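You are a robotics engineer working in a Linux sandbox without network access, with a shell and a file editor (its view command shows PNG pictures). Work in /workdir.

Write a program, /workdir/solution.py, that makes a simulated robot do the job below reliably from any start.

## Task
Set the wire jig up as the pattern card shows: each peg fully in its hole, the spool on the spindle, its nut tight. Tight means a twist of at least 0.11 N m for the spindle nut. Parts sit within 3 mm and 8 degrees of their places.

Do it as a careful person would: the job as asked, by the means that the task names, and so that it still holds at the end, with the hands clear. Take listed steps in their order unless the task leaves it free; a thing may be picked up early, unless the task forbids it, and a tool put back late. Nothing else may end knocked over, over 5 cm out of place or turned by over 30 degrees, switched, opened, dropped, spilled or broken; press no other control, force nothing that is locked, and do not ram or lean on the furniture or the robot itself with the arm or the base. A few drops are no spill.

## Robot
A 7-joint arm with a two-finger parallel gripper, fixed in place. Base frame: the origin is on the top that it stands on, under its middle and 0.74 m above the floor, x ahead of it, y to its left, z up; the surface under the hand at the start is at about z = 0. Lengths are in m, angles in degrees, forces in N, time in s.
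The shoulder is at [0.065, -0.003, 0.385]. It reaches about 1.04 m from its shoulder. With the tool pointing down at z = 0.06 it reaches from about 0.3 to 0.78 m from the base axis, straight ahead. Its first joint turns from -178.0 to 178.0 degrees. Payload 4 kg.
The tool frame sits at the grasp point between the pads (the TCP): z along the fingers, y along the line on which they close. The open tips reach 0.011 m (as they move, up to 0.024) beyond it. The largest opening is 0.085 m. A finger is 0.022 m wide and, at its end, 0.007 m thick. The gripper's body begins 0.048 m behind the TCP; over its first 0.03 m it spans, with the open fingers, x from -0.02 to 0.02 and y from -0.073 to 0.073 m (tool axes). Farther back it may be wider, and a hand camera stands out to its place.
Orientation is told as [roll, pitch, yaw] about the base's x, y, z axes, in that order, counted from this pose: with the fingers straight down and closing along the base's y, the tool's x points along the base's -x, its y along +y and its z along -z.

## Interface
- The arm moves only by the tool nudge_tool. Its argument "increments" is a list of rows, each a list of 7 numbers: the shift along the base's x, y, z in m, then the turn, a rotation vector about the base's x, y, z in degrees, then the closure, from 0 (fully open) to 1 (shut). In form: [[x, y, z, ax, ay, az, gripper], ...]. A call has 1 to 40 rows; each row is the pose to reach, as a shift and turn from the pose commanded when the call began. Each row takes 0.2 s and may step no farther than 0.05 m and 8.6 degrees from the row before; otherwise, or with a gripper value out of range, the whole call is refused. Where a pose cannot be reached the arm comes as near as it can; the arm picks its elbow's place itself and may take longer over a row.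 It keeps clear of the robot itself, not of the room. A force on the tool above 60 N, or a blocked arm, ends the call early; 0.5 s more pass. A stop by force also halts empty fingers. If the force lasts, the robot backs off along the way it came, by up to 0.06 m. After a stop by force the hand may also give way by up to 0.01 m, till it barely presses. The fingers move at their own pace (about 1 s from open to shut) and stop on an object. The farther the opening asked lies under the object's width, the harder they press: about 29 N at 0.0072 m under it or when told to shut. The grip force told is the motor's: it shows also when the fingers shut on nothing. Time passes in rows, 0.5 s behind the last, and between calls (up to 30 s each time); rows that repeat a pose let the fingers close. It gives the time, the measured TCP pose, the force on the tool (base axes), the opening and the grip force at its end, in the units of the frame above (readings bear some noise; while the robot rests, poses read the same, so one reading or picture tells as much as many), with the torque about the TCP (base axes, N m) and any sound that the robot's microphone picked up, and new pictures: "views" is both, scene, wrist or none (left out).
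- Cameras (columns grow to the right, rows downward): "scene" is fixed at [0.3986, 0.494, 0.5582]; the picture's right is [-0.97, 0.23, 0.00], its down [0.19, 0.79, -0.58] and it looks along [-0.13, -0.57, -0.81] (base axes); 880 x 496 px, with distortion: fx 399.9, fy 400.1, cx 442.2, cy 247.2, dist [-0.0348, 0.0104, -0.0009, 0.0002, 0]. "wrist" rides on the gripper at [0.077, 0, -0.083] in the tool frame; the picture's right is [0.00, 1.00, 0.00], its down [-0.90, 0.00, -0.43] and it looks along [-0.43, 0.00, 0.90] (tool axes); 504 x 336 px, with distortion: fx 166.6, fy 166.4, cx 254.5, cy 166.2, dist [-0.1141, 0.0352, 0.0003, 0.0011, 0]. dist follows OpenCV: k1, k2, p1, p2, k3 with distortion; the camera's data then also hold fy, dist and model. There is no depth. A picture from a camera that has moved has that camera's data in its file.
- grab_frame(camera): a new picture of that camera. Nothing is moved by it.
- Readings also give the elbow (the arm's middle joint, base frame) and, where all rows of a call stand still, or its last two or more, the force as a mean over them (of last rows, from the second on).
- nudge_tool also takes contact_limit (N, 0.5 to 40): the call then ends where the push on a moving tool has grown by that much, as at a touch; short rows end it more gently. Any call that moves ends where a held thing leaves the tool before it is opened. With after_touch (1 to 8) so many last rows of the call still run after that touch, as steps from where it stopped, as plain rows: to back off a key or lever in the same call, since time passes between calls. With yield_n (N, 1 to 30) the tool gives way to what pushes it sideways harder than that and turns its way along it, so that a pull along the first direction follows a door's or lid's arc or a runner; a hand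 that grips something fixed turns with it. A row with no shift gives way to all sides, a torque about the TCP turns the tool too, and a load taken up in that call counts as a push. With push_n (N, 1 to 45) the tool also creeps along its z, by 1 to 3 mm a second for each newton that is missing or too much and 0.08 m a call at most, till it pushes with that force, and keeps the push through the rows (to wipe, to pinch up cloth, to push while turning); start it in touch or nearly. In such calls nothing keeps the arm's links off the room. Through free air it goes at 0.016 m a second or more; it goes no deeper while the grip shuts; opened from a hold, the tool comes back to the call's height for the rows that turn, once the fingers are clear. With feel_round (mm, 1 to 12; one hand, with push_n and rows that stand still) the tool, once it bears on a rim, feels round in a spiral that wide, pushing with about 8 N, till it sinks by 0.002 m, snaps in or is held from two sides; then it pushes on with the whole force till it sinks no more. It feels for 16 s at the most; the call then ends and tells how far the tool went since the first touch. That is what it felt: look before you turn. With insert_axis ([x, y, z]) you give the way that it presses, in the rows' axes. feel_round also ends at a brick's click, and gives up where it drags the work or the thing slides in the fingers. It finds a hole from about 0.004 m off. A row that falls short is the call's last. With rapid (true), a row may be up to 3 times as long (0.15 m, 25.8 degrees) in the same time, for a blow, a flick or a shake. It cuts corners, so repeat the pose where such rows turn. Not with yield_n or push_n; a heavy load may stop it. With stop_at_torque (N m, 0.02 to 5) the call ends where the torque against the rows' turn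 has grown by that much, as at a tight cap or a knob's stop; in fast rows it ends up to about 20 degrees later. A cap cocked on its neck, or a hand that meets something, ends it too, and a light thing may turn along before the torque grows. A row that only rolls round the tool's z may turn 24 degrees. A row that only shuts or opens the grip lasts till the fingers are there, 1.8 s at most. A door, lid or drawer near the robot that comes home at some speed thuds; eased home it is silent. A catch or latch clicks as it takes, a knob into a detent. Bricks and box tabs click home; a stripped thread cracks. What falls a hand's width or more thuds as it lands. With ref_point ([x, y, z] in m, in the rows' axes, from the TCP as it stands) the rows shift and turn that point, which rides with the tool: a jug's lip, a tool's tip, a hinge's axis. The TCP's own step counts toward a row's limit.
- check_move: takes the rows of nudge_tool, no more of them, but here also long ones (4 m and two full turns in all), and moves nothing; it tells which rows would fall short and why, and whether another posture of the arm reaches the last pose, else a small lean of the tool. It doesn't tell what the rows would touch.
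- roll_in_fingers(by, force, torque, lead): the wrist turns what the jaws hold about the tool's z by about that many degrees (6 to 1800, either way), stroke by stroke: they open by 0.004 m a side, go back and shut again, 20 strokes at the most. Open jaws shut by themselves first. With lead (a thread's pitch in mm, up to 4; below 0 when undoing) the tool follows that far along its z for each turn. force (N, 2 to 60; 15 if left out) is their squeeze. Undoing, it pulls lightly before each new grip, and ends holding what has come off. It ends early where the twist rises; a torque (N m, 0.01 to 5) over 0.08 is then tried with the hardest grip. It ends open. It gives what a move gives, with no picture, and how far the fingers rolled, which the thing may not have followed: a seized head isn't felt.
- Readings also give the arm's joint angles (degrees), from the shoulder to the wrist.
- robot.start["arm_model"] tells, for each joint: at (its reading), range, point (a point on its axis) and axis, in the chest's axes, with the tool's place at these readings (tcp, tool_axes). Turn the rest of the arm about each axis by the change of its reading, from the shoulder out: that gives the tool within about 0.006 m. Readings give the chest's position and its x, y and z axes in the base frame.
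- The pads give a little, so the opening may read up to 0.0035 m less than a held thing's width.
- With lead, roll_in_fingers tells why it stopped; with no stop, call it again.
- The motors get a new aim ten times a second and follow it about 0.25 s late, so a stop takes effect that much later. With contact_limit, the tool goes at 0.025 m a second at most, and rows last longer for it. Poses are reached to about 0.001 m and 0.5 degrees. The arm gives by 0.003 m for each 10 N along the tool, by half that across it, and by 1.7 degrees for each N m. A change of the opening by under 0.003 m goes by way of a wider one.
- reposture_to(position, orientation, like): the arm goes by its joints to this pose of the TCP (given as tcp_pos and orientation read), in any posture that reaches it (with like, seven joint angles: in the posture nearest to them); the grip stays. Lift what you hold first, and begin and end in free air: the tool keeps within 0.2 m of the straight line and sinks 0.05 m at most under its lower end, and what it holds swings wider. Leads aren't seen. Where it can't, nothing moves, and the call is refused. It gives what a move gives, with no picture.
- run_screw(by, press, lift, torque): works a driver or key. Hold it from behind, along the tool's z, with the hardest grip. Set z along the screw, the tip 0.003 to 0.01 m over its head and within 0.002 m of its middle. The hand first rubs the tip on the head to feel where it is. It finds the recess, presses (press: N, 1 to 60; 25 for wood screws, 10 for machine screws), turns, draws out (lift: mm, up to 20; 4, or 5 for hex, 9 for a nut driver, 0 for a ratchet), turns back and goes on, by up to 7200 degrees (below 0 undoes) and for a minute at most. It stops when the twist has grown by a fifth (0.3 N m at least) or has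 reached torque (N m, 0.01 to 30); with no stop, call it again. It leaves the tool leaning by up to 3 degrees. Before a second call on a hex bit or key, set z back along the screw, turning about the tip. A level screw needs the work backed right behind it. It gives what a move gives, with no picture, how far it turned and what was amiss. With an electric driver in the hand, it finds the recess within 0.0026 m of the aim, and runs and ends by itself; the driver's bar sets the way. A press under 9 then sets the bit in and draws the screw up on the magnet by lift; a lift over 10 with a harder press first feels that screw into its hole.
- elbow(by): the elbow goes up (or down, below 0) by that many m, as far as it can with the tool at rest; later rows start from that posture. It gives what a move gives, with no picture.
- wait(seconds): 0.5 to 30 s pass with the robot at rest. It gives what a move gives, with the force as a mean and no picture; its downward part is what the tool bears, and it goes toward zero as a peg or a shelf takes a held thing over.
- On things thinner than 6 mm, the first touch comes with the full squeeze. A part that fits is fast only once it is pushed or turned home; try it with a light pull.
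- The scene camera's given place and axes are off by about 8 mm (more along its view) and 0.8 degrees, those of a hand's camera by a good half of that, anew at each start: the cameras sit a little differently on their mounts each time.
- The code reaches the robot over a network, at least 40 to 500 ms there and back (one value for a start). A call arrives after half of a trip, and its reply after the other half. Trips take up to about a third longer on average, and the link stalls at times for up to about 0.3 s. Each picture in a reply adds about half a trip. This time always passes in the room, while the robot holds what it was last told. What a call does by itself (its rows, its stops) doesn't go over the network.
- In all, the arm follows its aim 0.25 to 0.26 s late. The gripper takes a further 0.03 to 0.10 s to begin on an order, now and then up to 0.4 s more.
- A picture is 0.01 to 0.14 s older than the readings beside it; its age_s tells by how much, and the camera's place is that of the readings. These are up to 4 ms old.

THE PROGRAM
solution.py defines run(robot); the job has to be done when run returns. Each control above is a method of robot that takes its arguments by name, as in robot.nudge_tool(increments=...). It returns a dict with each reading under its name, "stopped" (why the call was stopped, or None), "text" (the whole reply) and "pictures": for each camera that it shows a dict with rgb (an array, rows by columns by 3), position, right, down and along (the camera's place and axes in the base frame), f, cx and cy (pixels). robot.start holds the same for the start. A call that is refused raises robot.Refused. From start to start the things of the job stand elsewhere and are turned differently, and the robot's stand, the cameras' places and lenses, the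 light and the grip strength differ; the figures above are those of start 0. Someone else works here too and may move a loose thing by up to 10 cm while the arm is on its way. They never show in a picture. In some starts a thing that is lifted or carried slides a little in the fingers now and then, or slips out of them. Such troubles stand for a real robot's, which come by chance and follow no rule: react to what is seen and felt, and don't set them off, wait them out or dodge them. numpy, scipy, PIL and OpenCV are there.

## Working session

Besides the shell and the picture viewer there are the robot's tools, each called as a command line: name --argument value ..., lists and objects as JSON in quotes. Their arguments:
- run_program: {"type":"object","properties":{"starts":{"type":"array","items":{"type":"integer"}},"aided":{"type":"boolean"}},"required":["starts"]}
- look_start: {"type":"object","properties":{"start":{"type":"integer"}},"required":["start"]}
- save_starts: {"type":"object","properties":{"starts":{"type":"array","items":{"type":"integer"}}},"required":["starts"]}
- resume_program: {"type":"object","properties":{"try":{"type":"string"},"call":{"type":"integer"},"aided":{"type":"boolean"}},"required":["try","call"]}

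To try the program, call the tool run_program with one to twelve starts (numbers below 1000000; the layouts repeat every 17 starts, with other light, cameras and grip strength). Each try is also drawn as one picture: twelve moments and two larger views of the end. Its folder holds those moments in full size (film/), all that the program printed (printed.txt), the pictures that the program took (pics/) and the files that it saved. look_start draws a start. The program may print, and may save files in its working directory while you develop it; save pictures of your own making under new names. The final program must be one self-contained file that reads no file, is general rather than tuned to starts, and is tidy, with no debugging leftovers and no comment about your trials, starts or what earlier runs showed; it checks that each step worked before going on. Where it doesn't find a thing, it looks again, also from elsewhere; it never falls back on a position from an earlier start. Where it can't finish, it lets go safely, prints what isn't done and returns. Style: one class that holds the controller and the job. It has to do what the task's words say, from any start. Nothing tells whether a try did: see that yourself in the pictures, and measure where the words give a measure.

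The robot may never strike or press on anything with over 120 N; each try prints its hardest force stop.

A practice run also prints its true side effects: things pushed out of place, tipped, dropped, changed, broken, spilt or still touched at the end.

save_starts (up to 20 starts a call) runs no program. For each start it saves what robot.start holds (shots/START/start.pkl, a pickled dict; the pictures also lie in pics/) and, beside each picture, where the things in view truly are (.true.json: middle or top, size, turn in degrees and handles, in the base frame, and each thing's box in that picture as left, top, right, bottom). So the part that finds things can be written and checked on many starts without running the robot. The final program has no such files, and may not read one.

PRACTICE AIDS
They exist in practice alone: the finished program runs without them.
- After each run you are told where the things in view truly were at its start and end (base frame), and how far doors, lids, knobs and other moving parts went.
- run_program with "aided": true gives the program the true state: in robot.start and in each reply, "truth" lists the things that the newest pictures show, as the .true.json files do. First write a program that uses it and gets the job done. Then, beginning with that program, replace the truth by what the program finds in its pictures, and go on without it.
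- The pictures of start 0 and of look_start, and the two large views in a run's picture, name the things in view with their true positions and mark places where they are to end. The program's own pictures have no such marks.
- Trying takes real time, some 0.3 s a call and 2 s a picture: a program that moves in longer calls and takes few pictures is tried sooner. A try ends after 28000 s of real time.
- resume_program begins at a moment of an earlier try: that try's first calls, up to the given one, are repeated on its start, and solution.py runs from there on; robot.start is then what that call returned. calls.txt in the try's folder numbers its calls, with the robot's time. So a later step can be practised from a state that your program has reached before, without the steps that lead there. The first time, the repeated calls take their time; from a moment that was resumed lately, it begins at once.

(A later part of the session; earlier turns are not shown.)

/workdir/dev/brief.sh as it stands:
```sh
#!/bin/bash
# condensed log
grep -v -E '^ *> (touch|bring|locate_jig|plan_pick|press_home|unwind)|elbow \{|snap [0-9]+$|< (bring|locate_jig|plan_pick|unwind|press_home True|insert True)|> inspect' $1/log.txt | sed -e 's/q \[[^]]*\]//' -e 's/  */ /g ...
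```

run_program --starts '[69,70,71,72,76,80,83,77]' --aided true

```text
start 69: the program ran to its end; ended at 948 s after 370 calls; force stops 0; side effects: none; picture: runs/013_start69/film.png
truly, at the start (base frame, m): wire jig middle [0.482, 0.113, 0.035], turned 49.0 degrees; large former middle [0.557, 0.355, 0.028], turned 68.0 degrees; large former middle [0.547, 0.426, 0.016], turned -170.0 degrees; medium former middle [0.709, 0.407, 0.016], turned -135.0 degrees; medium former middle [0.412, 0.257, 0.016], turned 18.0 degrees; brass peg middle [0.619, 0.423, 0.016], turned 120.0 degrees; brass peg middle [0.484, 0.339, 0.016], turned -124.0 degrees; brass peg middle [0.413, 0.199, 0.028], turned -137.0 degrees; brass peg middle [0.523, 0.291, 0.028], turned -127.0 degrees; brass peg middle [0.66, 0.358, 0.028], turned -138.0 degrees; copper spool middle [0.334, -0.09, 0.023], turned 48.0 degrees; spindle nut middle [0.344, 0.189, 0.007], turned 136.0 degrees; jig parts board middle [0.478, 0.144, 0.013], turned -135.0 degrees; jig pattern card middle [0.66, -0.041, 0.133], turned -130.0 degrees
truly, at the end (base frame, m): wire jig middle [0.482, 0.113, 0.035], turned 49.0 degrees; large former middle [0.472, 0.131, 0.039], turned -5.0 degrees; large former middle [0.419, 0.071, 0.039], turned 164.0 degrees; medium former middle [0.516, 0.091, 0.039], turned -160.0 degrees; medium former middle [0.464, 0.032, 0.039], turned -7.0 degrees; brass peg middle [0.475, 0.075, 0.039], turned 95.0 degrees; brass peg middle [0.505, 0.048, 0.039], turned -150.0 degrees; brass peg middle [0.402, 0.113, 0.039], turned -149.0 degrees; brass peg middle [0.445, 0.101, 0.039], turned 177.0 degrees; brass peg middle [0.428, 0.142, 0.039], turned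 -149.0 degrees; copper spool middle [0.521, 0.187, 0.033], turned 38.0 degrees; spindle nut middle [0.521, 0.187, 0.053], turned 141.0 degrees; jig parts board middle [0.478, 0.144, 0.013], turned -135.0 degrees; jig pattern card middle [0.66, -0.041, 0.133], turned -130.0 degrees
The jig is set up as the card shows.

start 70: the program ran to its end; ended at 1316 s after 568 calls; force stops 0; side effects: none; picture: runs/013_start70/film.png
truly, at the start (base frame, m): wire jig middle [0.402, 0.102, 0.035], turned 53.0 degrees; large former middle [0.597, 0.303, 0.026], turned 93.0 degrees; large former middle [0.621, 0.4, 0.016], turned 38.0 degrees; medium former middle [0.484, 0.351, 0.016], turned 44.0 degrees; medium former middle [0.697, 0.274, 0.013], turned 75.0 degrees; brass peg middle [0.663, 0.298, 0.028], turned 135.0 degrees; brass peg middle [0.55, 0.041, 0.006], turned 54.0 degrees; brass peg middle [0.433, -0.057, 0.016], turned 166.0 degrees; brass peg middle [0.723, 0.219, 0.016], turned 30.0 degrees; brass peg middle [0.569, 0.406, 0.016], turned -154.0 degrees; copper spool middle [0.333, -0.09, 0.023], turned -162.0 degrees; spindle nut middle [0.225, -0.021, 0.019], turned -150.0 degrees; jig pattern card middle [0.667, -0.046, 0.133], turned -135.0 degrees; jig parts board middle [0.443, 0.109, 0.013], turned -135.0 degrees
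truly, at the end (base frame, m): wire jig middle [0.402, 0.102, 0.035], turned 53.0 degrees; large former middle [0.342, 0.055, 0.039], turned 69.0 degrees; large former middle [0.39, 0.119, 0.039], turned 93.0 degrees; medium former middle [0.39, 0.019, 0.039], turned 6.0 degrees; medium former middle [0.438, 0.083, 0.039], turned -154.0 degrees; brass peg middle [0.346, 0.127, 0.039], turned 127.0 degrees; brass peg middle [0.398, 0.063, 0.039], turned 35.0 degrees; brass peg middle [0.322, 0.095, 0.039], turned -171.0 degrees; brass peg middle [0.366, 0.087, 0.039], turned 23.0 degrees; brass peg middle [0.43, 0.04, 0.039], turned 168.0 degrees; copper spool middle [0.434, 0.179, 0.033], turned 160.0 degrees; spindle nut middle [0.435, 0.179, 0.053], turned -118.0 degrees; jig parts board middle [0.443, 0.109, 0.013], turned -135.0 degrees; jig pattern card middle [0.667, -0.046, 0.133], turned -135.0 degrees
Setback: no grip was found on the medium former.
Setback: the large former left the fingers.
Setback: the jig was not found.
Setback: the jig was not found.
The jig is set up as the card shows.

start 71: the program ran to its end; ended at 1065 s after 419 calls; force stops 0; side effects: none; picture: runs/013_start71/film.png
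truly, at the start (base frame, m): wire jig middle [0.444, 0.194, 0.032], turned -79.0 degrees; large former middle [0.663, 0.198, 0.016], turned 51.0 degrees; large former middle [0.679, -0.054, 0.016], turned -79.0 degrees; medium former middle [0.564, 0.014, 0.028], turned -93.0 degrees; medium former middle [0.784, -0.079, 0.016], turned -158.0 degrees; brass peg middle [0.792, -0.045, 0.016], turned 32.0 degrees; brass peg middle [0.828, 0.131, 0.016], turned 27.0 degrees; brass peg middle [0.514, -0.029, 0.028], turned 176.0 degrees; brass peg middle [0.614, 0.153, 0.028], turned 158.0 degrees; brass peg middle [0.653, 0.157, 0.028], turned 85.0 degrees; copper spool middle [0.275, 0.189, 0.011], turned -155.0 degrees; spindle nut middle [0.215, 0.068, 0.019], turned -111.0 degrees; jig parts board middle [0.49, 0.064, 0.013], turned -180.0 degrees
truly, at the end (base frame, m): wire jig middle [0.443, 0.195, 0.032], turned -79.0 degrees; large former middle [0.449, 0.271, 0.03], turned 61.0 degrees; large former middle [0.464, 0.193, 0.036], turned -174.0 degrees; medium former middle [0.39, 0.26, 0.031], turned -52.0 degrees; medium former middle [0.405, 0.181, 0.037], turned -118.0 degrees; brass peg middle [0.492, 0.259, 0.031], turned 73.0 degrees; brass peg middle [0.378, 0.217, 0.034], turned 53.0 degrees; brass peg middle [0.499, 0.22, 0.034], turned -157.0 degrees; brass peg middle [0.417, 0.224, 0.034], turned 168.0 degrees; brass peg middle [0.456, 0.232, 0.033], turned 81.0 degrees; copper spool middle [0.479, 0.119, 0.036], turned -166.0 degrees; spindle nut middle [0.478, 0.121, 0.056], turned -111.0 degrees; jig parts board middle [0.49, 0.064, 0.013], turned -180.0 degrees; jig pattern card middle [0.47, -0.211, 0.133], turned 178.0 degrees
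The jig is set up as the card shows.

start 72: the program ran to its end; ended at 944 s after 352 calls; force stops 0; side effects: none; picture: runs/013_start72/film.png
truly, at the start (base frame, m): wire jig middle [0.49, 0.156, 0.035], turned -135.0 degrees; large former middle [0.698, 0.248, 0.028], turned -150.0 degrees; large former middle [0.745, 0.409, 0.016], turned 59.0 degrees; medium former middle [0.648, 0.271, 0.028], turned -92.0 degrees; medium former middle [0.678, 0.471, 0.016], turned -128.0 degrees; brass peg middle [0.611, 0.39, 0.028], turned -64.0 degrees; brass peg middle [0.371, 0.213, 0.016], turned 139.0 degrees; brass peg middle [0.662, 0.437, 0.028], turned -80.0 degrees; brass peg middle [0.523, 0.314, 0.028], turned 144.0 degrees; brass peg middle [0.51, 0.346, 0.016], turned -3.0 degrees; copper spool middle [0.368, -0.072, 0.023], turned 168.0 degrees; spindle nut middle [0.356, 0.063, 0.019], turned 28.0 degrees; jig parts board middle [0.513, 0.179, 0.013], turned -135.0 degrees; jig pattern card middle [0.675, -0.035, 0.133], turned -125.0 degrees
truly, at the end (base frame, m): wire jig middle [0.49, 0.156, 0.035], turned -135.0 degrees; large former middle [0.5, 0.137, 0.039], turned 165.0 degrees; large former middle [0.557, 0.194, 0.039], turned 47.0 degrees; medium former middle [0.514, 0.236, 0.039], turned -92.0 degrees; medium former middle [0.458, 0.18, 0.039], turned -144.0 degrees; brass peg middle [0.542, 0.123, 0.039], turned -78.0 degrees; brass peg middle [0.57, 0.151, 0.039], turned 124.0 degrees; brass peg middle [0.528, 0.165, 0.039], turned -95.0 degrees; brass peg middle [0.499, 0.194, 0.039], turned 129.0 degrees; brass peg middle [0.471, 0.222, 0.039], turned -19.0 degrees; copper spool middle [0.447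, 0.084, 0.033], turned -178.0 degrees; spindle nut middle [0.446, 0.084, 0.053], turned 27.0 degrees; jig parts board middle [0.514, 0.18, 0.013], turned -135.0 degrees; jig pattern card middle [0.675, -0.035, 0.133], turned -125.0 degrees
The jig is set up as the card shows.

start 76: the simulator could not run this start; take another

start 80: the program ran to its end; ended at 917 s after 351 calls; force stops 0; side effects: none; picture: runs/013_start80/film.png
truly, at the start (base frame, m): wire jig middle [0.644, 0.236, 0.035], turned 0.0 degrees; large former middle [0.278, 0.249, 0.016], turned 7.0 degrees; large former middle [0.334, 0.142, 0.028], turned 96.0 degrees; medium former middle [0.317, 0.362, 0.016], turned -126.0 degrees; medium former middle [0.544, 0.347, 0.016], turned 90.0 degrees; brass peg middle [0.529, 0.098, 0.016], turned -151.0 degrees; brass peg middle [0.483, 0.117, 0.006], turned -160.0 degrees; brass peg middle [0.395, 0.108, 0.016], turned 151.0 degrees; brass peg middle [0.474, 0.258, 0.028], turned 178.0 degrees; brass peg middle [0.398, 0.321, 0.028], turned 125.0 degrees; copper spool middle [0.838, 0.092, 0.011], turned 46.0 degrees; spindle nut middle [0.65, 0.096, 0.007], turned 132.0 degrees; jig pattern card middle [0.59, 0.489, 0.133], turned 0.0 degrees
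truly, at the end (base frame, m): wire jig middle [0.644, 0.236, 0.035], turned 0.0 degrees; large former middle [0.57, 0.256, 0.039], turned -19.0 degrees; large former middle [0.65, 0.256, 0.039], turned 96.0 degrees; medium former middle [0.65, 0.196, 0.039], turned -154.0 degrees; medium former middle [0.57, 0.196, 0.039], turned 79.0 degrees; brass peg middle [0.61, 0.176, 0.039], turned -153.0 degrees; brass peg middle [0.59, 0.296, 0.039], turned -116.0 degrees; brass peg middle [0.61, 0.216, 0.039], turned 161.0 degrees; brass peg middle [0.63, 0.296, 0.039], turned 178.0 degrees; brass peg middle [0.61, 0.256, 0.039], turned -176.0 degrees; copper spool middle [0.725, 0.256, 0.033], turned 61.0 degrees; spindle nut middle [0.725, 0.256, 0.053], turned 147.0 degrees; jig parts board middle [0.61, 0.236, 0.013], turned 0.0 degrees; jig pattern card middle [0.59, 0.489, 0.133], turned 0.0 degrees
The jig is set up as the card shows.

start 83: the program ran to its end; ended at 1043 s after 412 calls; force stops 0; side effects: none; picture: runs/013_start83/film.png
truly, at the start (base frame, m): wire jig middle [0.378, 0.173, 0.035], turned 128.0 degrees; large former middle [0.748, 0.348, 0.016], turned 174.0 degrees; large former middle [0.704, 0.381, 0.016], turned -166.0 degrees; medium former middle [0.646, 0.433, 0.016], turned -117.0 degrees; medium former middle [0.679, 0.125, 0.016], turned 165.0 degrees; brass peg middle [0.524, 0.354, 0.016], turned -112.0 degrees; brass peg middle [0.588, 0.228, 0.028], turned -19.0 degrees; brass peg middle [0.47, 0.291, 0.016], turned -1.0 degrees; brass peg middle [0.582, 0.195, 0.03], turned -53.0 degrees; brass peg middle [0.435, 0.282, 0.016], turned 80.0 degrees; copper spool middle [0.271, -0.101,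 0.011], turned -72.0 degrees; spindle nut middle [0.568, 0.115, 0.019], turned -16.0 degrees; jig parts board middle [0.478, 0.144, 0.013], turned -135.0 degrees
truly, at the end (base frame, m): wire jig middle [0.378, 0.173, 0.035], turned 128.0 degrees; large former middle [0.358, 0.166, 0.039], turned 136.0 degrees; large former middle [0.407, 0.103, 0.039], turned -173.0 degrees; medium former middle [0.455, 0.139, 0.039], turned -139.0 degrees; medium former middle [0.406, 0.203, 0.039], turned 65.0 degrees; brass peg middle [0.446, 0.183, 0.039], turned -118.0 degrees; brass peg middle [0.364, 0.094, 0.039], turned -26.0 degrees; brass peg middle [0.415, 0.159, 0.039], turned -8.0 degrees; brass peg middle [0.339, 0.125, 0.039], turned -57.0 degrees; brass peg middle [0.383, 0.134, 0.039], turned 59.0 degrees; copper spool middle [0.312, 0.225, 0.033], turned -3.0 degrees; spindle nut middle [0.313, 0.225, 0.053], turned 9.0 degrees; jig parts board middle [0.478, 0.144, 0.013], turned -135.0 degrees; jig pattern card middle [0.65, -0.072, 0.133], turned -134.0 degrees
Setback: medium former in F6: it did not go in.
The jig is set up as the card shows.

start 77: the program ran to its end; ended at 1124 s after 414 calls; force stops 0; side effects: none; picture: runs/013_start77/film.png
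truly, at the start (base frame, m): wire jig middle [0.398, 0.332, 0.033], turned 78.0 degrees; large former middle [0.463, 0.146, 0.028], turned -50.0 degrees; large former middle [0.359, 0.056, 0.016], turned 140.0 degrees; medium former middle [0.714, 0.328, 0.016], turned -55.0 degrees; medium former middle [0.63, 0.342, 0.016], turned -143.0 degrees; brass peg middle [0.515, 0.173, 0.028], turned -37.0 degrees; brass peg middle [0.741, 0.156, 0.016], turned -155.0 degrees; brass peg middle [0.398, 0.107, 0.016], turned -67.0 degrees; brass peg middle [0.611, 0.248, 0.028], turned 153.0 degrees; brass peg middle [0.77, 0.248, 0.016], turned 138.0 degrees; copper spool middle [0.243, 0.326, 0.019], turned -8.0 degrees; spindle nut middle [0.196, 0.121, 0.019], turned 80.0 degrees; jig pattern card middle [0.414, -0.058, 0.133], turned 180.0 degrees
truly, at the end (base frame, m): wire jig middle [0.399, 0.334, 0.033], turned 78.0 degrees; large former middle [0.463, 0.146, 0.028], turned -50.0 degrees; large former middle [0.359, 0.056, 0.016], turned 140.0 degrees; medium former middle [0.304, 0.356, 0.01], turned 133.0 degrees; medium former middle [0.423, 0.254, 0.043], turned 54.0 degrees; brass peg middle [0.741, 0.156, 0.016], turned -155.0 degrees; brass peg middle [0.398, 0.107, 0.016], turned -67.0 degrees; brass peg middle [0.611, 0.248, 0.028], turned 153.0 degrees; brass peg middle [0.77, 0.248, 0.016], turned 138.0 degrees; copper spool middle [0.243, 0.327, 0.018], turned -7.0 degrees; spindle nut middle [0.196, 0.121, 0.019], turned 80.0 degrees; jig parts board middle [0.44, 0.214, 0.013], turned 180.0 degrees; jig pattern card middle [0.414, -0.058, 0.133], turned 180.0 degrees
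Setback: medium former in B6: it does not sit as it should.
Setback: medium former in B6: it did not go in.
Setback: medium former in B6: it did not go in.
Setback: medium former in B6: it did not go in.
Setback: medium former in B6: it did not go in.
Setback: medium former in B6: it did not go in.
Setback: medium former in B6: it did not go in.
Setback: medium former in B6: it did not go in.
Setback: medium former in B6: it did not go in.
Setback: the medium former left the fingers.
Not done: brass peg in D3; brass peg in D5; large former in B3; large former in F3; medium former in B6; medium former in F6; brass peg in D7; brass peg in C1; brass peg in E1; spool on the spindle; nut tight on the spindle
```

```bash
cd /workdir; dev/brief.sh runs/013_start77 200 | grep -v -E 'seen_at|> pick|reposture|roll_in' | head -75
```

```text
 > find_fixtures @0/0
 > search_jig . @12/24
 < search_jig None [390.4 298.5 34.2] [-0.5 -0.9 -1.6] 8s
 > read_pattern @12/33
 < read_pattern . 34s
 > calibrate @30/66
 < calibrate None [390.6 300.2 34.4] [-0.4 0.9 -1.1][-1.5 -0.1 0.9 0.2 -0.2 -0.3 -0.3 -0.7 -1.3] 41s
 < find_fixtures None ['bD3', 'bD5', 'lB3', 'lF3', 'mB6', 'mF6', 'bD7', 'bC1', 'bE1', 'sle', 'nle'] 112s
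 > survey @61/112
 < survey None l0.70 l0.59 m0.78 m0.71 b0.68 b0.65 b0.65 b0.64 b0.61 s0.72 n0.59 66s
 < inspect medium former[629.8 342.3 21. ] 0.77 err [-0.2 0.3 -0.5] tilt 0/0 22s
 < touch 0.0001 F [-0.1, -0.2, -0.2] 2s
 < pick None held [ 0.2 0. 16.2] pitch 0 w 0.0198 12s
 > insert medium former in B6 @140/214
 > line_up medium former in B6 @140/214
 snap 23 in hand err [ 0.1 -0.2 -0.1] tilt 5/5
 < line_up True 5s
 < touch 0.0045 F [-0.6, -1.6, 0.5] 5s
 > is_seated medium former in B6 @153/228
 < touch 0.0014 F [-0.3, -1.2, 3.1] 3s
 < press_home -0.0036 7s
 < touch 0.0018 F [-0.6, -0.6, 1.0] 4s
 < press_home -0.0032 9s
 < is_seated False 20s
 > recover @172/248
 < inspect medium former[713.3 328.4 21. ] 0.84 err [-0.7 0.4 -0.5] tilt 0/0 16s
 < touch -0.0002 F [0.3, -0.3, 0.3] 3s
 < pick None held [-0.1 0. 16.7] pitch -10 w 0.0200 15s
 > insert medium former in B6 @203/284
 > line_up medium former in B6 @203/284
 snap 29 in hand err [ 0. 0.1 -0.2] tilt 5/5
 < line_up True 8s
 < touch 0.0314 F [-0.3, -0.6, 2.6] 3s
 * nudge_tool {'feel_round': 3} [420. 255.7 90.9] F [0.0, -1.6, 10.6] None  ('went', [-0.0007, 0.0008, -0.0003])
 > line_up medium former in B6 @229/331
 snap 30 in hand err [-0.2 0.4 -0.1] tilt 4/5
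 < line_up True 4s
 < touch 0.0316 F [0.3, -1.1, 1.3] 2s
 * nudge_tool {'feel_round': 5} [417. 257.9 91.4] F [-1.1, -2.8, 10.0] None  ('went', [-0.0046, 0.0035, 0.0003])
 > line_up medium former in B6 @253/371
 snap 31 in hand err [ 0.1 0.1 -0.1] tilt 4/5
 < line_up True 5s
 < touch 0.0311 F [0.5, 0.1, 2.0] 3s
 * nudge_tool {'feel_round': 7} [418.7 259.2 91.1] F [-2.2, -1.7, 9.7] None  ('went', [-0.0023, 0.0059, 0.0002])
 < insert False 133s
 > recover @277/417
 > set_down @278/418
 < touch 0.0056 F [0.5, -0.4, 0.6] 4s
 < inspect medium former[261.9 427. 21. ] 0.82 err [-0.1 1. -0.5] tilt 0/0 19s
 < touch -0.0003 F [0.4, -0.1, 1.0] 2s
 < pick None held [-0.5 0. 15.8] pitch 0 w 0.0198 12s
 > insert medium former in B6 @319/460
 > line_up medium former in B6 @319/460
 snap 36 in hand err [-0.2 -0.4 0.6] tilt 5/4
 < line_up True 8s
 < touch 0.0328 F [-0.2, 0.0, 0.7] 3s
 * nudge_tool {'feel_round': 3} [423.3 258.9 92. ] F [-2.6, 1.9, 6.4] None  ('went', [0.0015, 0.0, -0.0001])
 > line_up medium former in B6 @347/503
 snap 37 in hand err [-0.3 -0.2 1.2] tilt 5/4
 < line_up True 6s
 < touch 0.0323 F [-0.2, -0.7, 0.9] 3s
 * nudge_tool {'feel_round': 5} [423.2 262.9 91.9] F [-2.7, 0.1, 8.5] None  ('went', [0.0012, 0.0057, 0.0001])
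 > line_up medium former in B6 @373/545
 snap 38 in hand err [0.1 0.1 1. ] tilt 5/5
 < line_up True 4s
 < touch 0.0327 F [0.0, -0.8, 1.2] 2s
 * nudge_tool {'feel_round': 7} [419.4 263.1 91.9] F [-0.9, -2.8, 8.1] None  ('went', [-0.0025, 0.0058, 0.0002])
 < insert False 122s
 > recover @397/582
 > set_down @398/583
 < touch 0.0070 F [-0.7, 0.2, 0.7] 4s
 < inspect medium former[261.1 425.4 21. ] 0.79 err [ 0.1 0.4 -0.5] tilt 0/0 19s
 < touch -0.0007 F [0.1, 0.0, 0.0] 2s
 < pick None held [-0.4 0. 15.5] pitch 0 w 0.0200 11s
 > insert medium former in B6 @435/625
```

View /workdir/runs/013_start77/film.png

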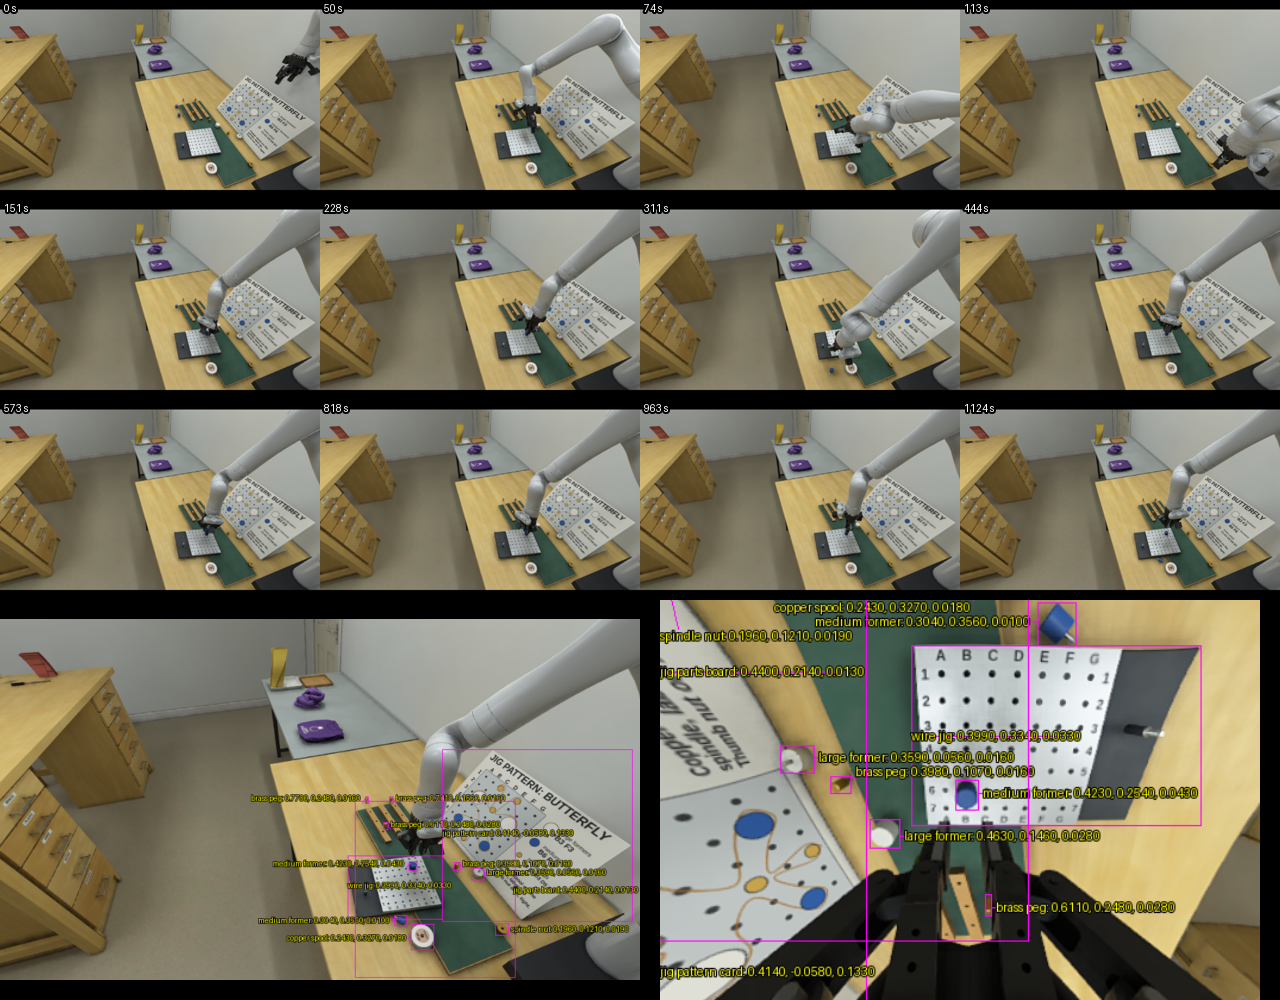

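```bash
cd /workdir; grep -v -E '^ *> (touch|bring|press_home|line_up)|elbow \{|snap [0-9]+$|< (bring|plan_pick|unwind|press_home|insert True|line_up|touch|is_seated)|> is_seated|seen_at|> plan_pick|reposture|> insert|in hand|> pick' runs/013_start70/log.txt | sed -e 's/q \[[^]]*\]//' -e 's/  */ /g' | cut -c1-130 | awk '/locate_jig/{l=$0; if(prev!~/Setback|!/ && $0!~/!/) next} {print; prev=$0}' | sed -n '1,200p'
```

```text
 > find_fixtures @0/0
 > unwind -90.0000 @0/3
 > search_jig . @11/19
 < search_jig None [385.5 81.8 30.4] [ 3.5 6.7 -4.5] 3s
 > read_pattern @11/22
 < read_pattern . 39s
 > calibrate @29/61
 > unwind 94.2761 @46/93
 < calibrate None [381.4 74.6 34. ] [-0.3 -0.7 -1.1][ 4.1 -3.4 -4.4 0.7 -0.5 0.7 -0.2 -1.2 -1.3] 62s
 < find_fixtures None ['bD3', 'bD5', 'lB3', 'lF3', 'mB6', 'mF6', 'bD7', 'bC1', 'bE1', 'sle', 'nle'] 129s
 > survey @72/129
 < survey None l0.75 l0.64 m0.79 m0.78 b0.66 b0.62 b0.61 b0.47 b0.44 s0.67 n0.76 45s
 > inspect medium former[700.7 277.2 14. ] 0.79 @101/174
 < inspect medium former[699.5 277.4 11.9] 0.79 err [-1.2 -0.3 0.7] tilt 109/103 38s
 > recover @121/218
 > inspect medium former[485.5 349.9 22. ] 0.78 @134/225
 < inspect medium former[484.3 351.3 21. ] 0.78 err [ 0.3 0.3 -0.5] tilt 0/0 19s
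 < pick None held [-0.1 0. 15.3] pitch 0 w 0.0201 12s
 * nudge_tool {'feel_round': 3} [389.7 18.4 59.2] F [0.2, 0.3, 1.5] stopped in row 3: it sank and bears again, or is held from two
 > inspect large former[619.2 398.7 30. ] 0.75 @185/284
 < inspect large former[620.6 400.2 21. ] 0.62 err [-0.4 0.2 -0.5] tilt 0/0 21s
 < pick None held [ 1. 0. 16.] pitch 0 w 0.0281 15s
 ! bring the large former left the fingers
 ! line_up the large former left the fingers
 ! insert the large former left the fingers
 > recover @218/327
 > inspect brass peg[721. 216.1 14. ] 0.66 @220/329
 < inspect brass peg[722.6 217.8 21. ] 0.85 err [-0.4 -1.2 -0.5] tilt 0/0 18s
 < pick None held [-0.4 0. 16.3] pitch 0 w 0.0119 12s
 > inspect large former[599.2 298.6 34. ] 0.64 @266/384
 < inspect large former[598.4 299.8 30. ] 0.96 err [-0.3 0.2 -0.7] tilt 32/35 14s
 < pick None held [-1.4 0. 16.6] pitch 0 w 0.0281 15s
 * nudge_tool {'feel_round': 3} [342.3 56.1 60.2] F [0.0, -0.2, 8.1] None ('mean force', [-0.7, -0.31, 6.89]) ('the tool went sinc
 > inspect brass peg[554. 34.8 6. ] 0.62 @333/475
 < inspect brass peg[554.5 36.3 6. ] 1.09 err [ 0.1 -1.5 0. ] tilt 90/90 22s
 < pick None held [-0.6 0. 19.8] pitch 90 w 0.0117 19s
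 > set_down @377/527
 > inspect brass peg[418.5 334.6 5.9] 1.00 @388/538
 > unwind 135.5958 @397/548
 < inspect brass peg[417.9 334.5 6. ] 1.00 err [ 0.4 -0.4 0. ] tilt 90/90 27s
 < pick None held [-3.8 0. 25.9] pitch 40 w 0.0116 15s
 > inspect brass peg[569.7 403.8 10. ] 0.61 @460/614
 < inspect brass peg[568.5 405.3 21. ] 0.96 err [-0.5 -0.7 -0.5] tilt 0/0 24s
 < pick None held [ 0.4 0. 16. ] pitch 0 w 0.0120 14s
 > inspect brass peg[429.5 -58. 14. ] 0.47 @514/680
 < inspect brass peg[433. -57.6 21. ] 0.96 err [ 0. -0.6 -0.5] tilt 0/0 19s
 < pick None held [-0.1 0. 16.1] pitch 0 w 0.0116 16s
 * nudge_tool {'feel_round': 3} [322.6 94.9 60.2] F [0.6, -1.1, 0.3] stopped in row 3: it sank and bears again, or is held from tw
 > inspect brass peg[662.8 296.2 26. ] 0.44 @574/759
 < inspect brass peg[663. 297.2 33. ] 0.78 err [-0. -0.8 -0.5] tilt 0/0 19s
 < pick None held [ 0.4 0. 16.5] pitch 0 w 0.0119 14s
 > inspect medium former[700. 277.1 11.1] 0.71 @623/822
 < inspect medium former[700.1 277.7 11.2] 0.97 err [-0.6 -1.1 -0.4] tilt 105/104 24s
 < pick None held [-0.8 0. 18.5] pitch -110 w 0.0197 17s
 > set_down @656/867
 > inspect medium former[418.1 334.8 11. ] 1.00 @666/877
 < inspect medium former[419.2 335.2 10. ] 0.90 err [ 0.5 -0.6 0. ] tilt 90/90 19s
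 < pick None held [ 0.7 0. 21.1] pitch -50 w 0.0194 12s
 > unwind 62.4614 @701/922
 > unwind 32.0523 @707/930
 > unwind 90.5516 @711/936
 > search_jig @715/939
 ! search_jig the jig was not found
 ! locate_jig the jig was not found
 ! line_up the jig was not found
 ! insert the jig was not found
 > recover @715/940
 > set_down @717/942
 > unwind 31.1223 @718/945
 > unwind 16.4769 @723/952
 > unwind 45.8179 @727/958
 > inspect medium former[419.1 335.8 20.8] 1.00 @744/973
 < inspect medium former[419.8 338. 21. ] 0.74 err [-0.2 -0. -0.5] tilt 0/0 16s
 < pick None held [ 0.2 0. 15.5] pitch 0 w 0.0199 10s
 > survey @793/1029
 < survey None l0.67 s0.71 n0.51 41s
 > inspect large former[287.9 16.4 26. ] 0.67 @820/1069
 < inspect large former[289.7 16.9 26. ] 0.91 err [ 0.2 -0.3 0. ] tilt 90/90 22s
 < pick None held [ 0.2 0. 19.4] pitch -55 w 0.0276 14s
 > unwind 62.4585 @870/1123
 > unwind 34.5335 @873/1131
 > unwind 61.9178 @878/1136
 > search_jig @881/1139
 ! search_jig the jig was not found
 ! locate_jig the jig was not found
 ! line_up the jig was not found
 ! insert the jig was not found
 > recover @881/1140
 > set_down @883/1141
 > unwind 45.9902 @883/1143
 > unwind 31.2461 @886/1148
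 > unwind 60.7942 @890/1154
 > inspect large former[419.8 336.3 21.2] 1.00 @906/1167
 < inspect large former[420.2 336.6 21. ] 0.79 err [ 0.2 0.6 -0.5] tilt 0/0 16s
 < pick None held [ 0.9 0. 15.5] pitch 0 w 0.0276 11s
 * nudge_tool {'feel_round': 3} [391.7 118.6 59.5] F [-0.5, -0.7, 1.2] stopped in row 3: it sank and bears again, or is held from 
 > inspect spool[328.6 -88.9 38. ] 0.71 @959/1230
 label 0.24
 < inspect spool[333. -90.2 23. ] 1.12 err [-0. -0.2 0. ] tilt 0/0 14s
 < pick None held [-0.1 0. 12.7] pitch 0 w 0.0528 12s
 * nudge_tool {'feel_round': 3} [434.1 179. 48.1] F [-0.7, 0.1, 0.7] stopped in row 3: it sank and bears again, or is held from tw
 > inspect nut[225.1 -19.4 26. ] 0.51 @1015/1296
 < inspect nut[225.4 -20.9 21. ] 1.09 err [0.4 0.1 0. ] tilt 0/0 17s
 < pick None held [ 5.1 0. 18.3] pitch 20 w 0.0238 15s
 > set_down @1048/1330
 > inspect nut[418.7 335.5 8.8] 1.00 @1060/1343
 < inspect nut[418.6 334.2 9. ] 0.99 err [ 0.6 -0.8 -0. ] tilt 0/0 14s
 < pick None held [-0.1 0. 19.2] pitch 0 w 0.0247 11s
 > tighten nut tight on the spindle @1100/1389
 > screw_down 0.0065 @1100/1389
 * roll_in_fingers {'by': 1800.0} [435. 179. 77.9] F [-0.4, 0.3, 0.7] None ('mean force', [-0.1, 0.01, -0.02]) ('fingers rolled', 
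 * roll_in_fingers {'by': 1800.0} [435.1 179.2 76.1] F [0.4, -0.1, -0.1] None ('mean force', [0.02, 0.12, 0.02]) ('fingers rolled'
 * roll_in_fingers {'by': 1410.0} [434.5 180.1 74.7] F [-0.4, -0.1, -0.3] the twist at the wrist rose to the torque asked for ('me
 < screw_down True 243s
 < tighten True 252s
 > review @1286/1642
 > recover @1314/1674
END 1316.3 1676
```

```bash
cd /workdir; grep -n -A34 'pitch -50 w 0.0194' runs/013_start70/log.txt | cut -c1-200; grep -n -A12 '> set_down @717' runs/013_start70/log.txt | cut -c1-200; dev/brief.sh runs/013_start83 | grep -B22 'insert False'
```

```text
292: < pick None held [ 0.7  0.  21.1] pitch -50 w 0.0194 12s
293- > insert medium former in F6 @692/909
294-  > line_up medium former in F6 @692/909
295-   > bring medium former in F6 @692/909
296-   < bring pose[427.1  69.2  56.9][ 34. -37.  42.]  6s
297-     snap 73 in hand err [-1.3 -1.5  0.3] tilt 0/1
298-   > locate_jig . @697/916
299-      * elbow {'by': 0.3} [425.7  69.8 100.3] F [0.3, 0.5, -0.2] q [-32.  61.  -4. 141.  64. -53.  28.] None ('out of reach, approached as far as the arm can', 'row 1')
300-    > unwind 62.4614 @701/922
301-    < unwind False  6s
302-      * elbow {'by': 0.3} [399.8 172.4 379.6] F [-1.0, 1.0, 0.5] q [-35.  -2. -28. 138. 102. -44. -60.] None ('out of reach, approached as far as the arm can', 'row 1')
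303-    > unwind 32.0523 @707/930
304-    < unwind False  3s
305-      * elbow {'by': 0.3} [399.8 172.4 379.6] F [0.0, -1.1, -0.4] q [-35.  -2. -28. 138. 102. -44. -60.] None ('out of reach, approached as far as the arm can', 'row 1')
306-    > unwind 90.5516 @711/936
307-    < unwind False  3s
308-    > search_jig @715/939
309-    ! search_jig the jig was not found
310-   ! locate_jig the jig was not found
311-  ! line_up the jig was not found
312- ! insert the jig was not found
313- > recover @715/940
314-  > set_down @717/942
315-   > bring lying @717/942
316-      * elbow {'by': 0.3} [399.6 171.8 379.6] F [-0.4, -0.5, -0.2] q [-35.  -2. -28. 138. 102. -44. -60.] None ('out of reach, approached as far as the arm can', 'row 1')
317-    > unwind 31.1223 @718/945
318-    < unwind False  4s
319-      * elbow {'by': 0.3} [399.6 171.8 379.6] F [0.2, -0.4, -0.6] q [-35.  -2. -28. 138. 102. -44. -60.] None ('out of reach, approached as far as the arm can', 'row 1')
320-    > unwind 16.4769 @723/952
321-    < unwind False  3s
322-      * elbow {'by': 0.3} [398.6 172.4 380.3] F [-0.3, -1.0, 0.3] q [-35.  -3. -28. 138. 102. -44. -61.] None ('out of reach, approached as far as the arm can', 'row 1')
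323-    > unwind 45.8179 @727/958
324-    < unwind False  3s
325-   > bring standing @730/961
326-      * elbow {'by': 0.3} [398.6 172.4 380.4] F [1.1, -0.5, -0.1] q [-35.  -3. -28. 138. 102. -44. -61.] None ('out of reach, approached as far as the arm can', 'row 1')
314:  > set_down @717/942
315-   > bring lying @717/942
316-      * elbow {'by': 0.3} [399.6 171.8 379.6] F [-0.4, -0.5, -0.2] q [-35.  -2. -28. 138. 102. -44. -60.] None ('out of reach, approached as far as the arm can', 'row 1')
317-    > unwind 31.1223 @718/945
318-    < unwind False  4s
319-      * elbow {'by': 0.3} [399.6 171.8 379.6] F [0.2, -0.4, -0.6] q [-35.  -2. -28. 138. 102. -44. -60.] None ('out of reach, approached as far as the arm can', 'row 1')
320-    > unwind 16.4769 @723/952
321-    < unwind False  3s
322-      * elbow {'by': 0.3} [398.6 172.4 380.3] F [-0.3, -1.0, 0.3] q [-35.  -3. -28. 138. 102. -44. -61.] None ('out of reach, approached as far as the arm can', 'row 1')
323-    > unwind 45.8179 @727/958
324-    < unwind False  3s
325-   > bring standing @730/961
326-      * elbow {'by': 0.3} [398.6 172.4 380.4] F [1.1, -0.5, -0.1] q [-35.  -3. -28. 138. 102. -44. -61.] None ('out of reach, approached as far as the arm can', 'row 1')
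 < line_up True 5s
 < touch 0.0152 F [-0.5, -0.1, -0.2] 3s
 * nudge_tool {'feel_round': 3} [446. 183. 60.4] F [-0.6, 0.6, 0.3] SANK  ('went', [0.0004, -0.001, 0.0]) ('stopped in row 3', 'it sank and bears agai
 > is_seated brass peg in D7 @390/530
 < touch 0.0049 F [0.9, 0.4, 0.4] 4s
 < press_home -0.0001 8s
 < is_seated True 8s
 < inspect medium former[678.9 125.6 10. ] 0.87 err [-0.1 0.6 -0.5] tilt 180/180 26s
 > pick medium former[678.9 125.6 10. ] 0.87 medium former[ 0. 0. 23.] 0.00 @417/568
 seen_at 0.71 medium former
 < touch -0.0001 F [-0.5, 0.3, 0.4] 2s
 < pick None held [ 0.5 0. 23.1] pitch 135 w 0.0199 13s
 > set_down @436/581
 < touch 0.0060 F [0.1, 0.5, 1.0] 3s
 < inspect medium former[438.5 358.2 10. ] 0.99 err [ 0.4 -0.3 0. ] tilt 90/90 19s
 > pick medium former[438.5 358.2 10. ] 0.99 medium former[-2. 0. 25.] 0.00 @461/619
 seen_at 0.76 medium former
 < touch -0.0007 F [-0.4, 0.0, 0.6] 2s
 < pick None held [-1.6 0. 24.5] pitch 45 w 0.0199 13s
 > insert medium former in F6 @479/631
 > line_up medium former in F6 @479/631
 < line_up False 23s
 < insert False 23s
```

```bash
cd /workdir; grep -A16 '> insert medium former in F6 @479' runs/013_start83/log.txt | cut -c1-170;  grep -A14 '> insert medium former in F6 @329' runs/012_start62/log.txt | cut -c1-170; for d in runs/013* runs/012*; do echo $d unwind ok $(grep -c '< unwind True' $d/log.txt) fail $(grep -c '< unwind False' $d/log.txt) SLIDE $(grep -c SLIDE $d/log.txt) review $(grep -A100 '> review' $d/log.txt | grep seen_at | awk '{printf "%s%s ",substr($3,1,1),$2}'); done; grep -h 'press_home' runs/013*/log.txt | grep '<' | awk '{printf "%.1f ",$3*1000}'
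```

```text
 > insert medium former in F6 @479/631
  > line_up medium former in F6 @479/631
   > bring medium former in F6 @479/631
      * elbow {'by': 0.3} [427.7 341.   93.5] F [-0.2, 0.6, -0.5] q [ 11.  56. -12. 121.  66. -35.  12.] None ('out of reach, approached as far as the arm can', 'row 1')
    > unwind 50.6424 @484/638
    < unwind False  4s
    > unwind 65.2904 @487/645
    < unwind False  3s
    > unwind 36.1225 @491/651
    < unwind False  3s
  < line_up False  23s
 < insert False  23s
 > recover @494/654
  > set_down @495/655
   > bring lying @495/655
   < bring pose[444.  343.9  28.5][44. -9. 78.]  3s
   > touch . 0.0140 @498/658
 > insert medium former in F6 @329/514
  > bring medium former in F6 @329/514
   > unwind -35.4965 @332/518
   < unwind False  6s
   > unwind -50.1887 @336/525
   < unwind False  4s
   > unwind -20.8692 @340/530
   < unwind False  3s
 < insert False  19s
 > set_down @343/533
  > bring lying @343/533
   > unwind -20.9640 @343/533
   < unwind False  3s
  < bring pose[356.2 370.8  22.4][-36. -48. -36.]  6s
  > touch . 0.0140 @348/539
runs/013_start69 unwind ok 1 fail 0 SLIDE 0 review b0.34 b0.36 l0.14 l0.12 m0.78 m0.67 b0.40 b0.28 b0.30 s0.61 n0.67
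runs/013_start70 unwind ok 3 fail 12 SLIDE 0 review b0.42 b0.36 l0.18 l0.11 m0.76 m0.66 b0.39 b0.46 b0.44 s0.74 n0.69
runs/013_start71 unwind ok 2 fail 0 SLIDE 0 review b0.37 b0.34 l0.11 l0.08 m0.67 m0.72 b0.37 b0.38 b0.42 s0.67 n0.62
runs/013_start72 unwind ok 1 fail 0 SLIDE 0 review b0.45 b0.43 l0.15 l0.14 m0.75 m0.78 b0.43 b0.47 b0.42 s0.87 n0.86
runs/013_start77 unwind ok 2 fail 0 SLIDE 0 review
runs/013_start80 unwind ok 1 fail 0 SLIDE 1 review b0.36 b0.39 l0.12 l0.12 m0.72 m0.73 b0.33 b0.43 b0.36 s0.84 n0.78
runs/013_start83 unwind ok 2 fail 3 SLIDE 0 review b0.41 b0.40 l0.15 l0.15 m0.81 m0.71 b0.40 b0.49 b0.50 s0.63 n0.58
runs/012_start53 unwind ok 1 fail 0 SLIDE 0 review
runs/012_start54 unwind ok 1 fail 0 SLIDE 0 review
runs/012_start56 unwind ok 3 fail 0 SLIDE 0 review
runs/012_start57 unwind ok 1 fail 0 SLIDE 0 review
runs/012_start58 unwind ok 1 fail 0 SLIDE 0 review
runs/012_start59 unwind ok 1 fail 0 SLIDE 0 review
runs/012_start60 unwind ok 2 fail 0 SLIDE 0 review
runs/012_start61 unwind ok 1 fail 0 SLIDE 0 review
runs/012_start62 unwind ok 5 fail 4 SLIDE 0 review
runs/012_start64 unwind ok 2 fail 0 SLIDE 0 review
runs/012_start65 unwind ok 3 fail 0 SLIDE 0 review
runs/012_start67 unwind ok 1 fail 0 SLIDE 0 review
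0.1 0.2 0.5 -0.3 0.2 0.2 0.2 0.2 0.2 1.4 0.9 0.0 0.2 0.1 0.4 0.3 0.1 0.0 0.2 0.3 -0.1 -0.2 0.7 0.7 0.3 -0.3 -0.1 0.4 -0.2 0.2 -0.3 0.6 -0.0 -0.1 -0.0 -0.1 0.6 0.9 -0.0 0.7 -0.1 0.6 -0.5 -0.0 -0.3 -0.7 -0.2 -0.9 0.1 1.3 0.9 -0.0 -0.3 -3.6 -3.2 1.0 0.9 0.5 0.5 0.5 1.0 0.0 1.2 0.9 1.1 0.6 0.5 0.8 -0.0 -0.0 0.4 -0.0 -0.0 -0.1 -0.4 -0.3 -0.2 1.6 0.5 -0.1 -0.2 
```

```bash
cd /workdir; grep -B9 -A12 SLIDE runs/013_start80/log.txt | cut -c1-170; grep -B3 -A3 'left the tool' runs/013_start70/log.txt | cut -c1-170;  for s in 69 71 72 80 83; do grep 'in hand' runs/013_start$s/log.txt | awk '{ s=$0; gsub(/[\[\]\/]/," ",s); n=split(s,a," "); e=sqrt(a[n-5]^2+a[n-4]^2+a[n-3]^2); dt=a[n]-a[n-1]; if(e>2.0||dt>4||dt<-4){print '$s', $0}}'; done
```

```text
    seen_at 0.67 medium former
  > touch . 0.0080 @173/265
  < touch -0.0006 F [-0.2, -0.6, -0.2] 2s
 < pick None held [-0.4  0.  15.9] pitch 0 w 0.0198 11s
 > insert medium former in F6 @180/269
  > line_up medium former in F6 @180/269
   > bring medium former in F6 @180/269
   < bring pose[649.8 194.3  58.7][  0.   0. -93.]  4s
     snap 28 in hand err [ 0.3 -0.6  4.1] tilt 0/0
     SLIDE [-0.  -0.  -6.5]
   > locate_jig . @184/275
      snap 29 in hand err [ 0.5 -0.  -2.8] tilt 0/0
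   < locate_jig None [609.8 234.9  33. ] [-0.7 -1.  -2.1] 7s
   > bring medium former in F6 @187/282
   < bring pose[650.  194.6  65.3][  0.   0. -93.]  3s
  < line_up True  15s
  > touch . 0.0230 @192/287
  < touch 0.0021 F [0.0, 0.1, 0.0] 6s
 < insert True  24s
 > is_seated medium former in F6 @200/296
  > press_home medium former in F6 @200/296
   > touch . 0.0200 @202/298
69      snap 72 in hand err [-0.3  0.8 -0.4] tilt 1/6
69       snap 73 in hand err [-0.2  0.5  0.2] tilt 0/6
71      snap 81 in hand err [ 2.8 -3.3  1.1] tilt 5/4
71       snap 87 in hand err [-0.2 -0.9  2.8] tilt 4/4
80      snap 23 in hand err [ 0.1  1.5 -0.8] tilt 0/8
80      snap 28 in hand err [ 0.3 -0.6  4.1] tilt 0/0
80       snap 29 in hand err [ 0.5 -0.  -2.8] tilt 0/0
83      snap 72 in hand err [-0.1  0.  -0.7] tilt 0/6
```

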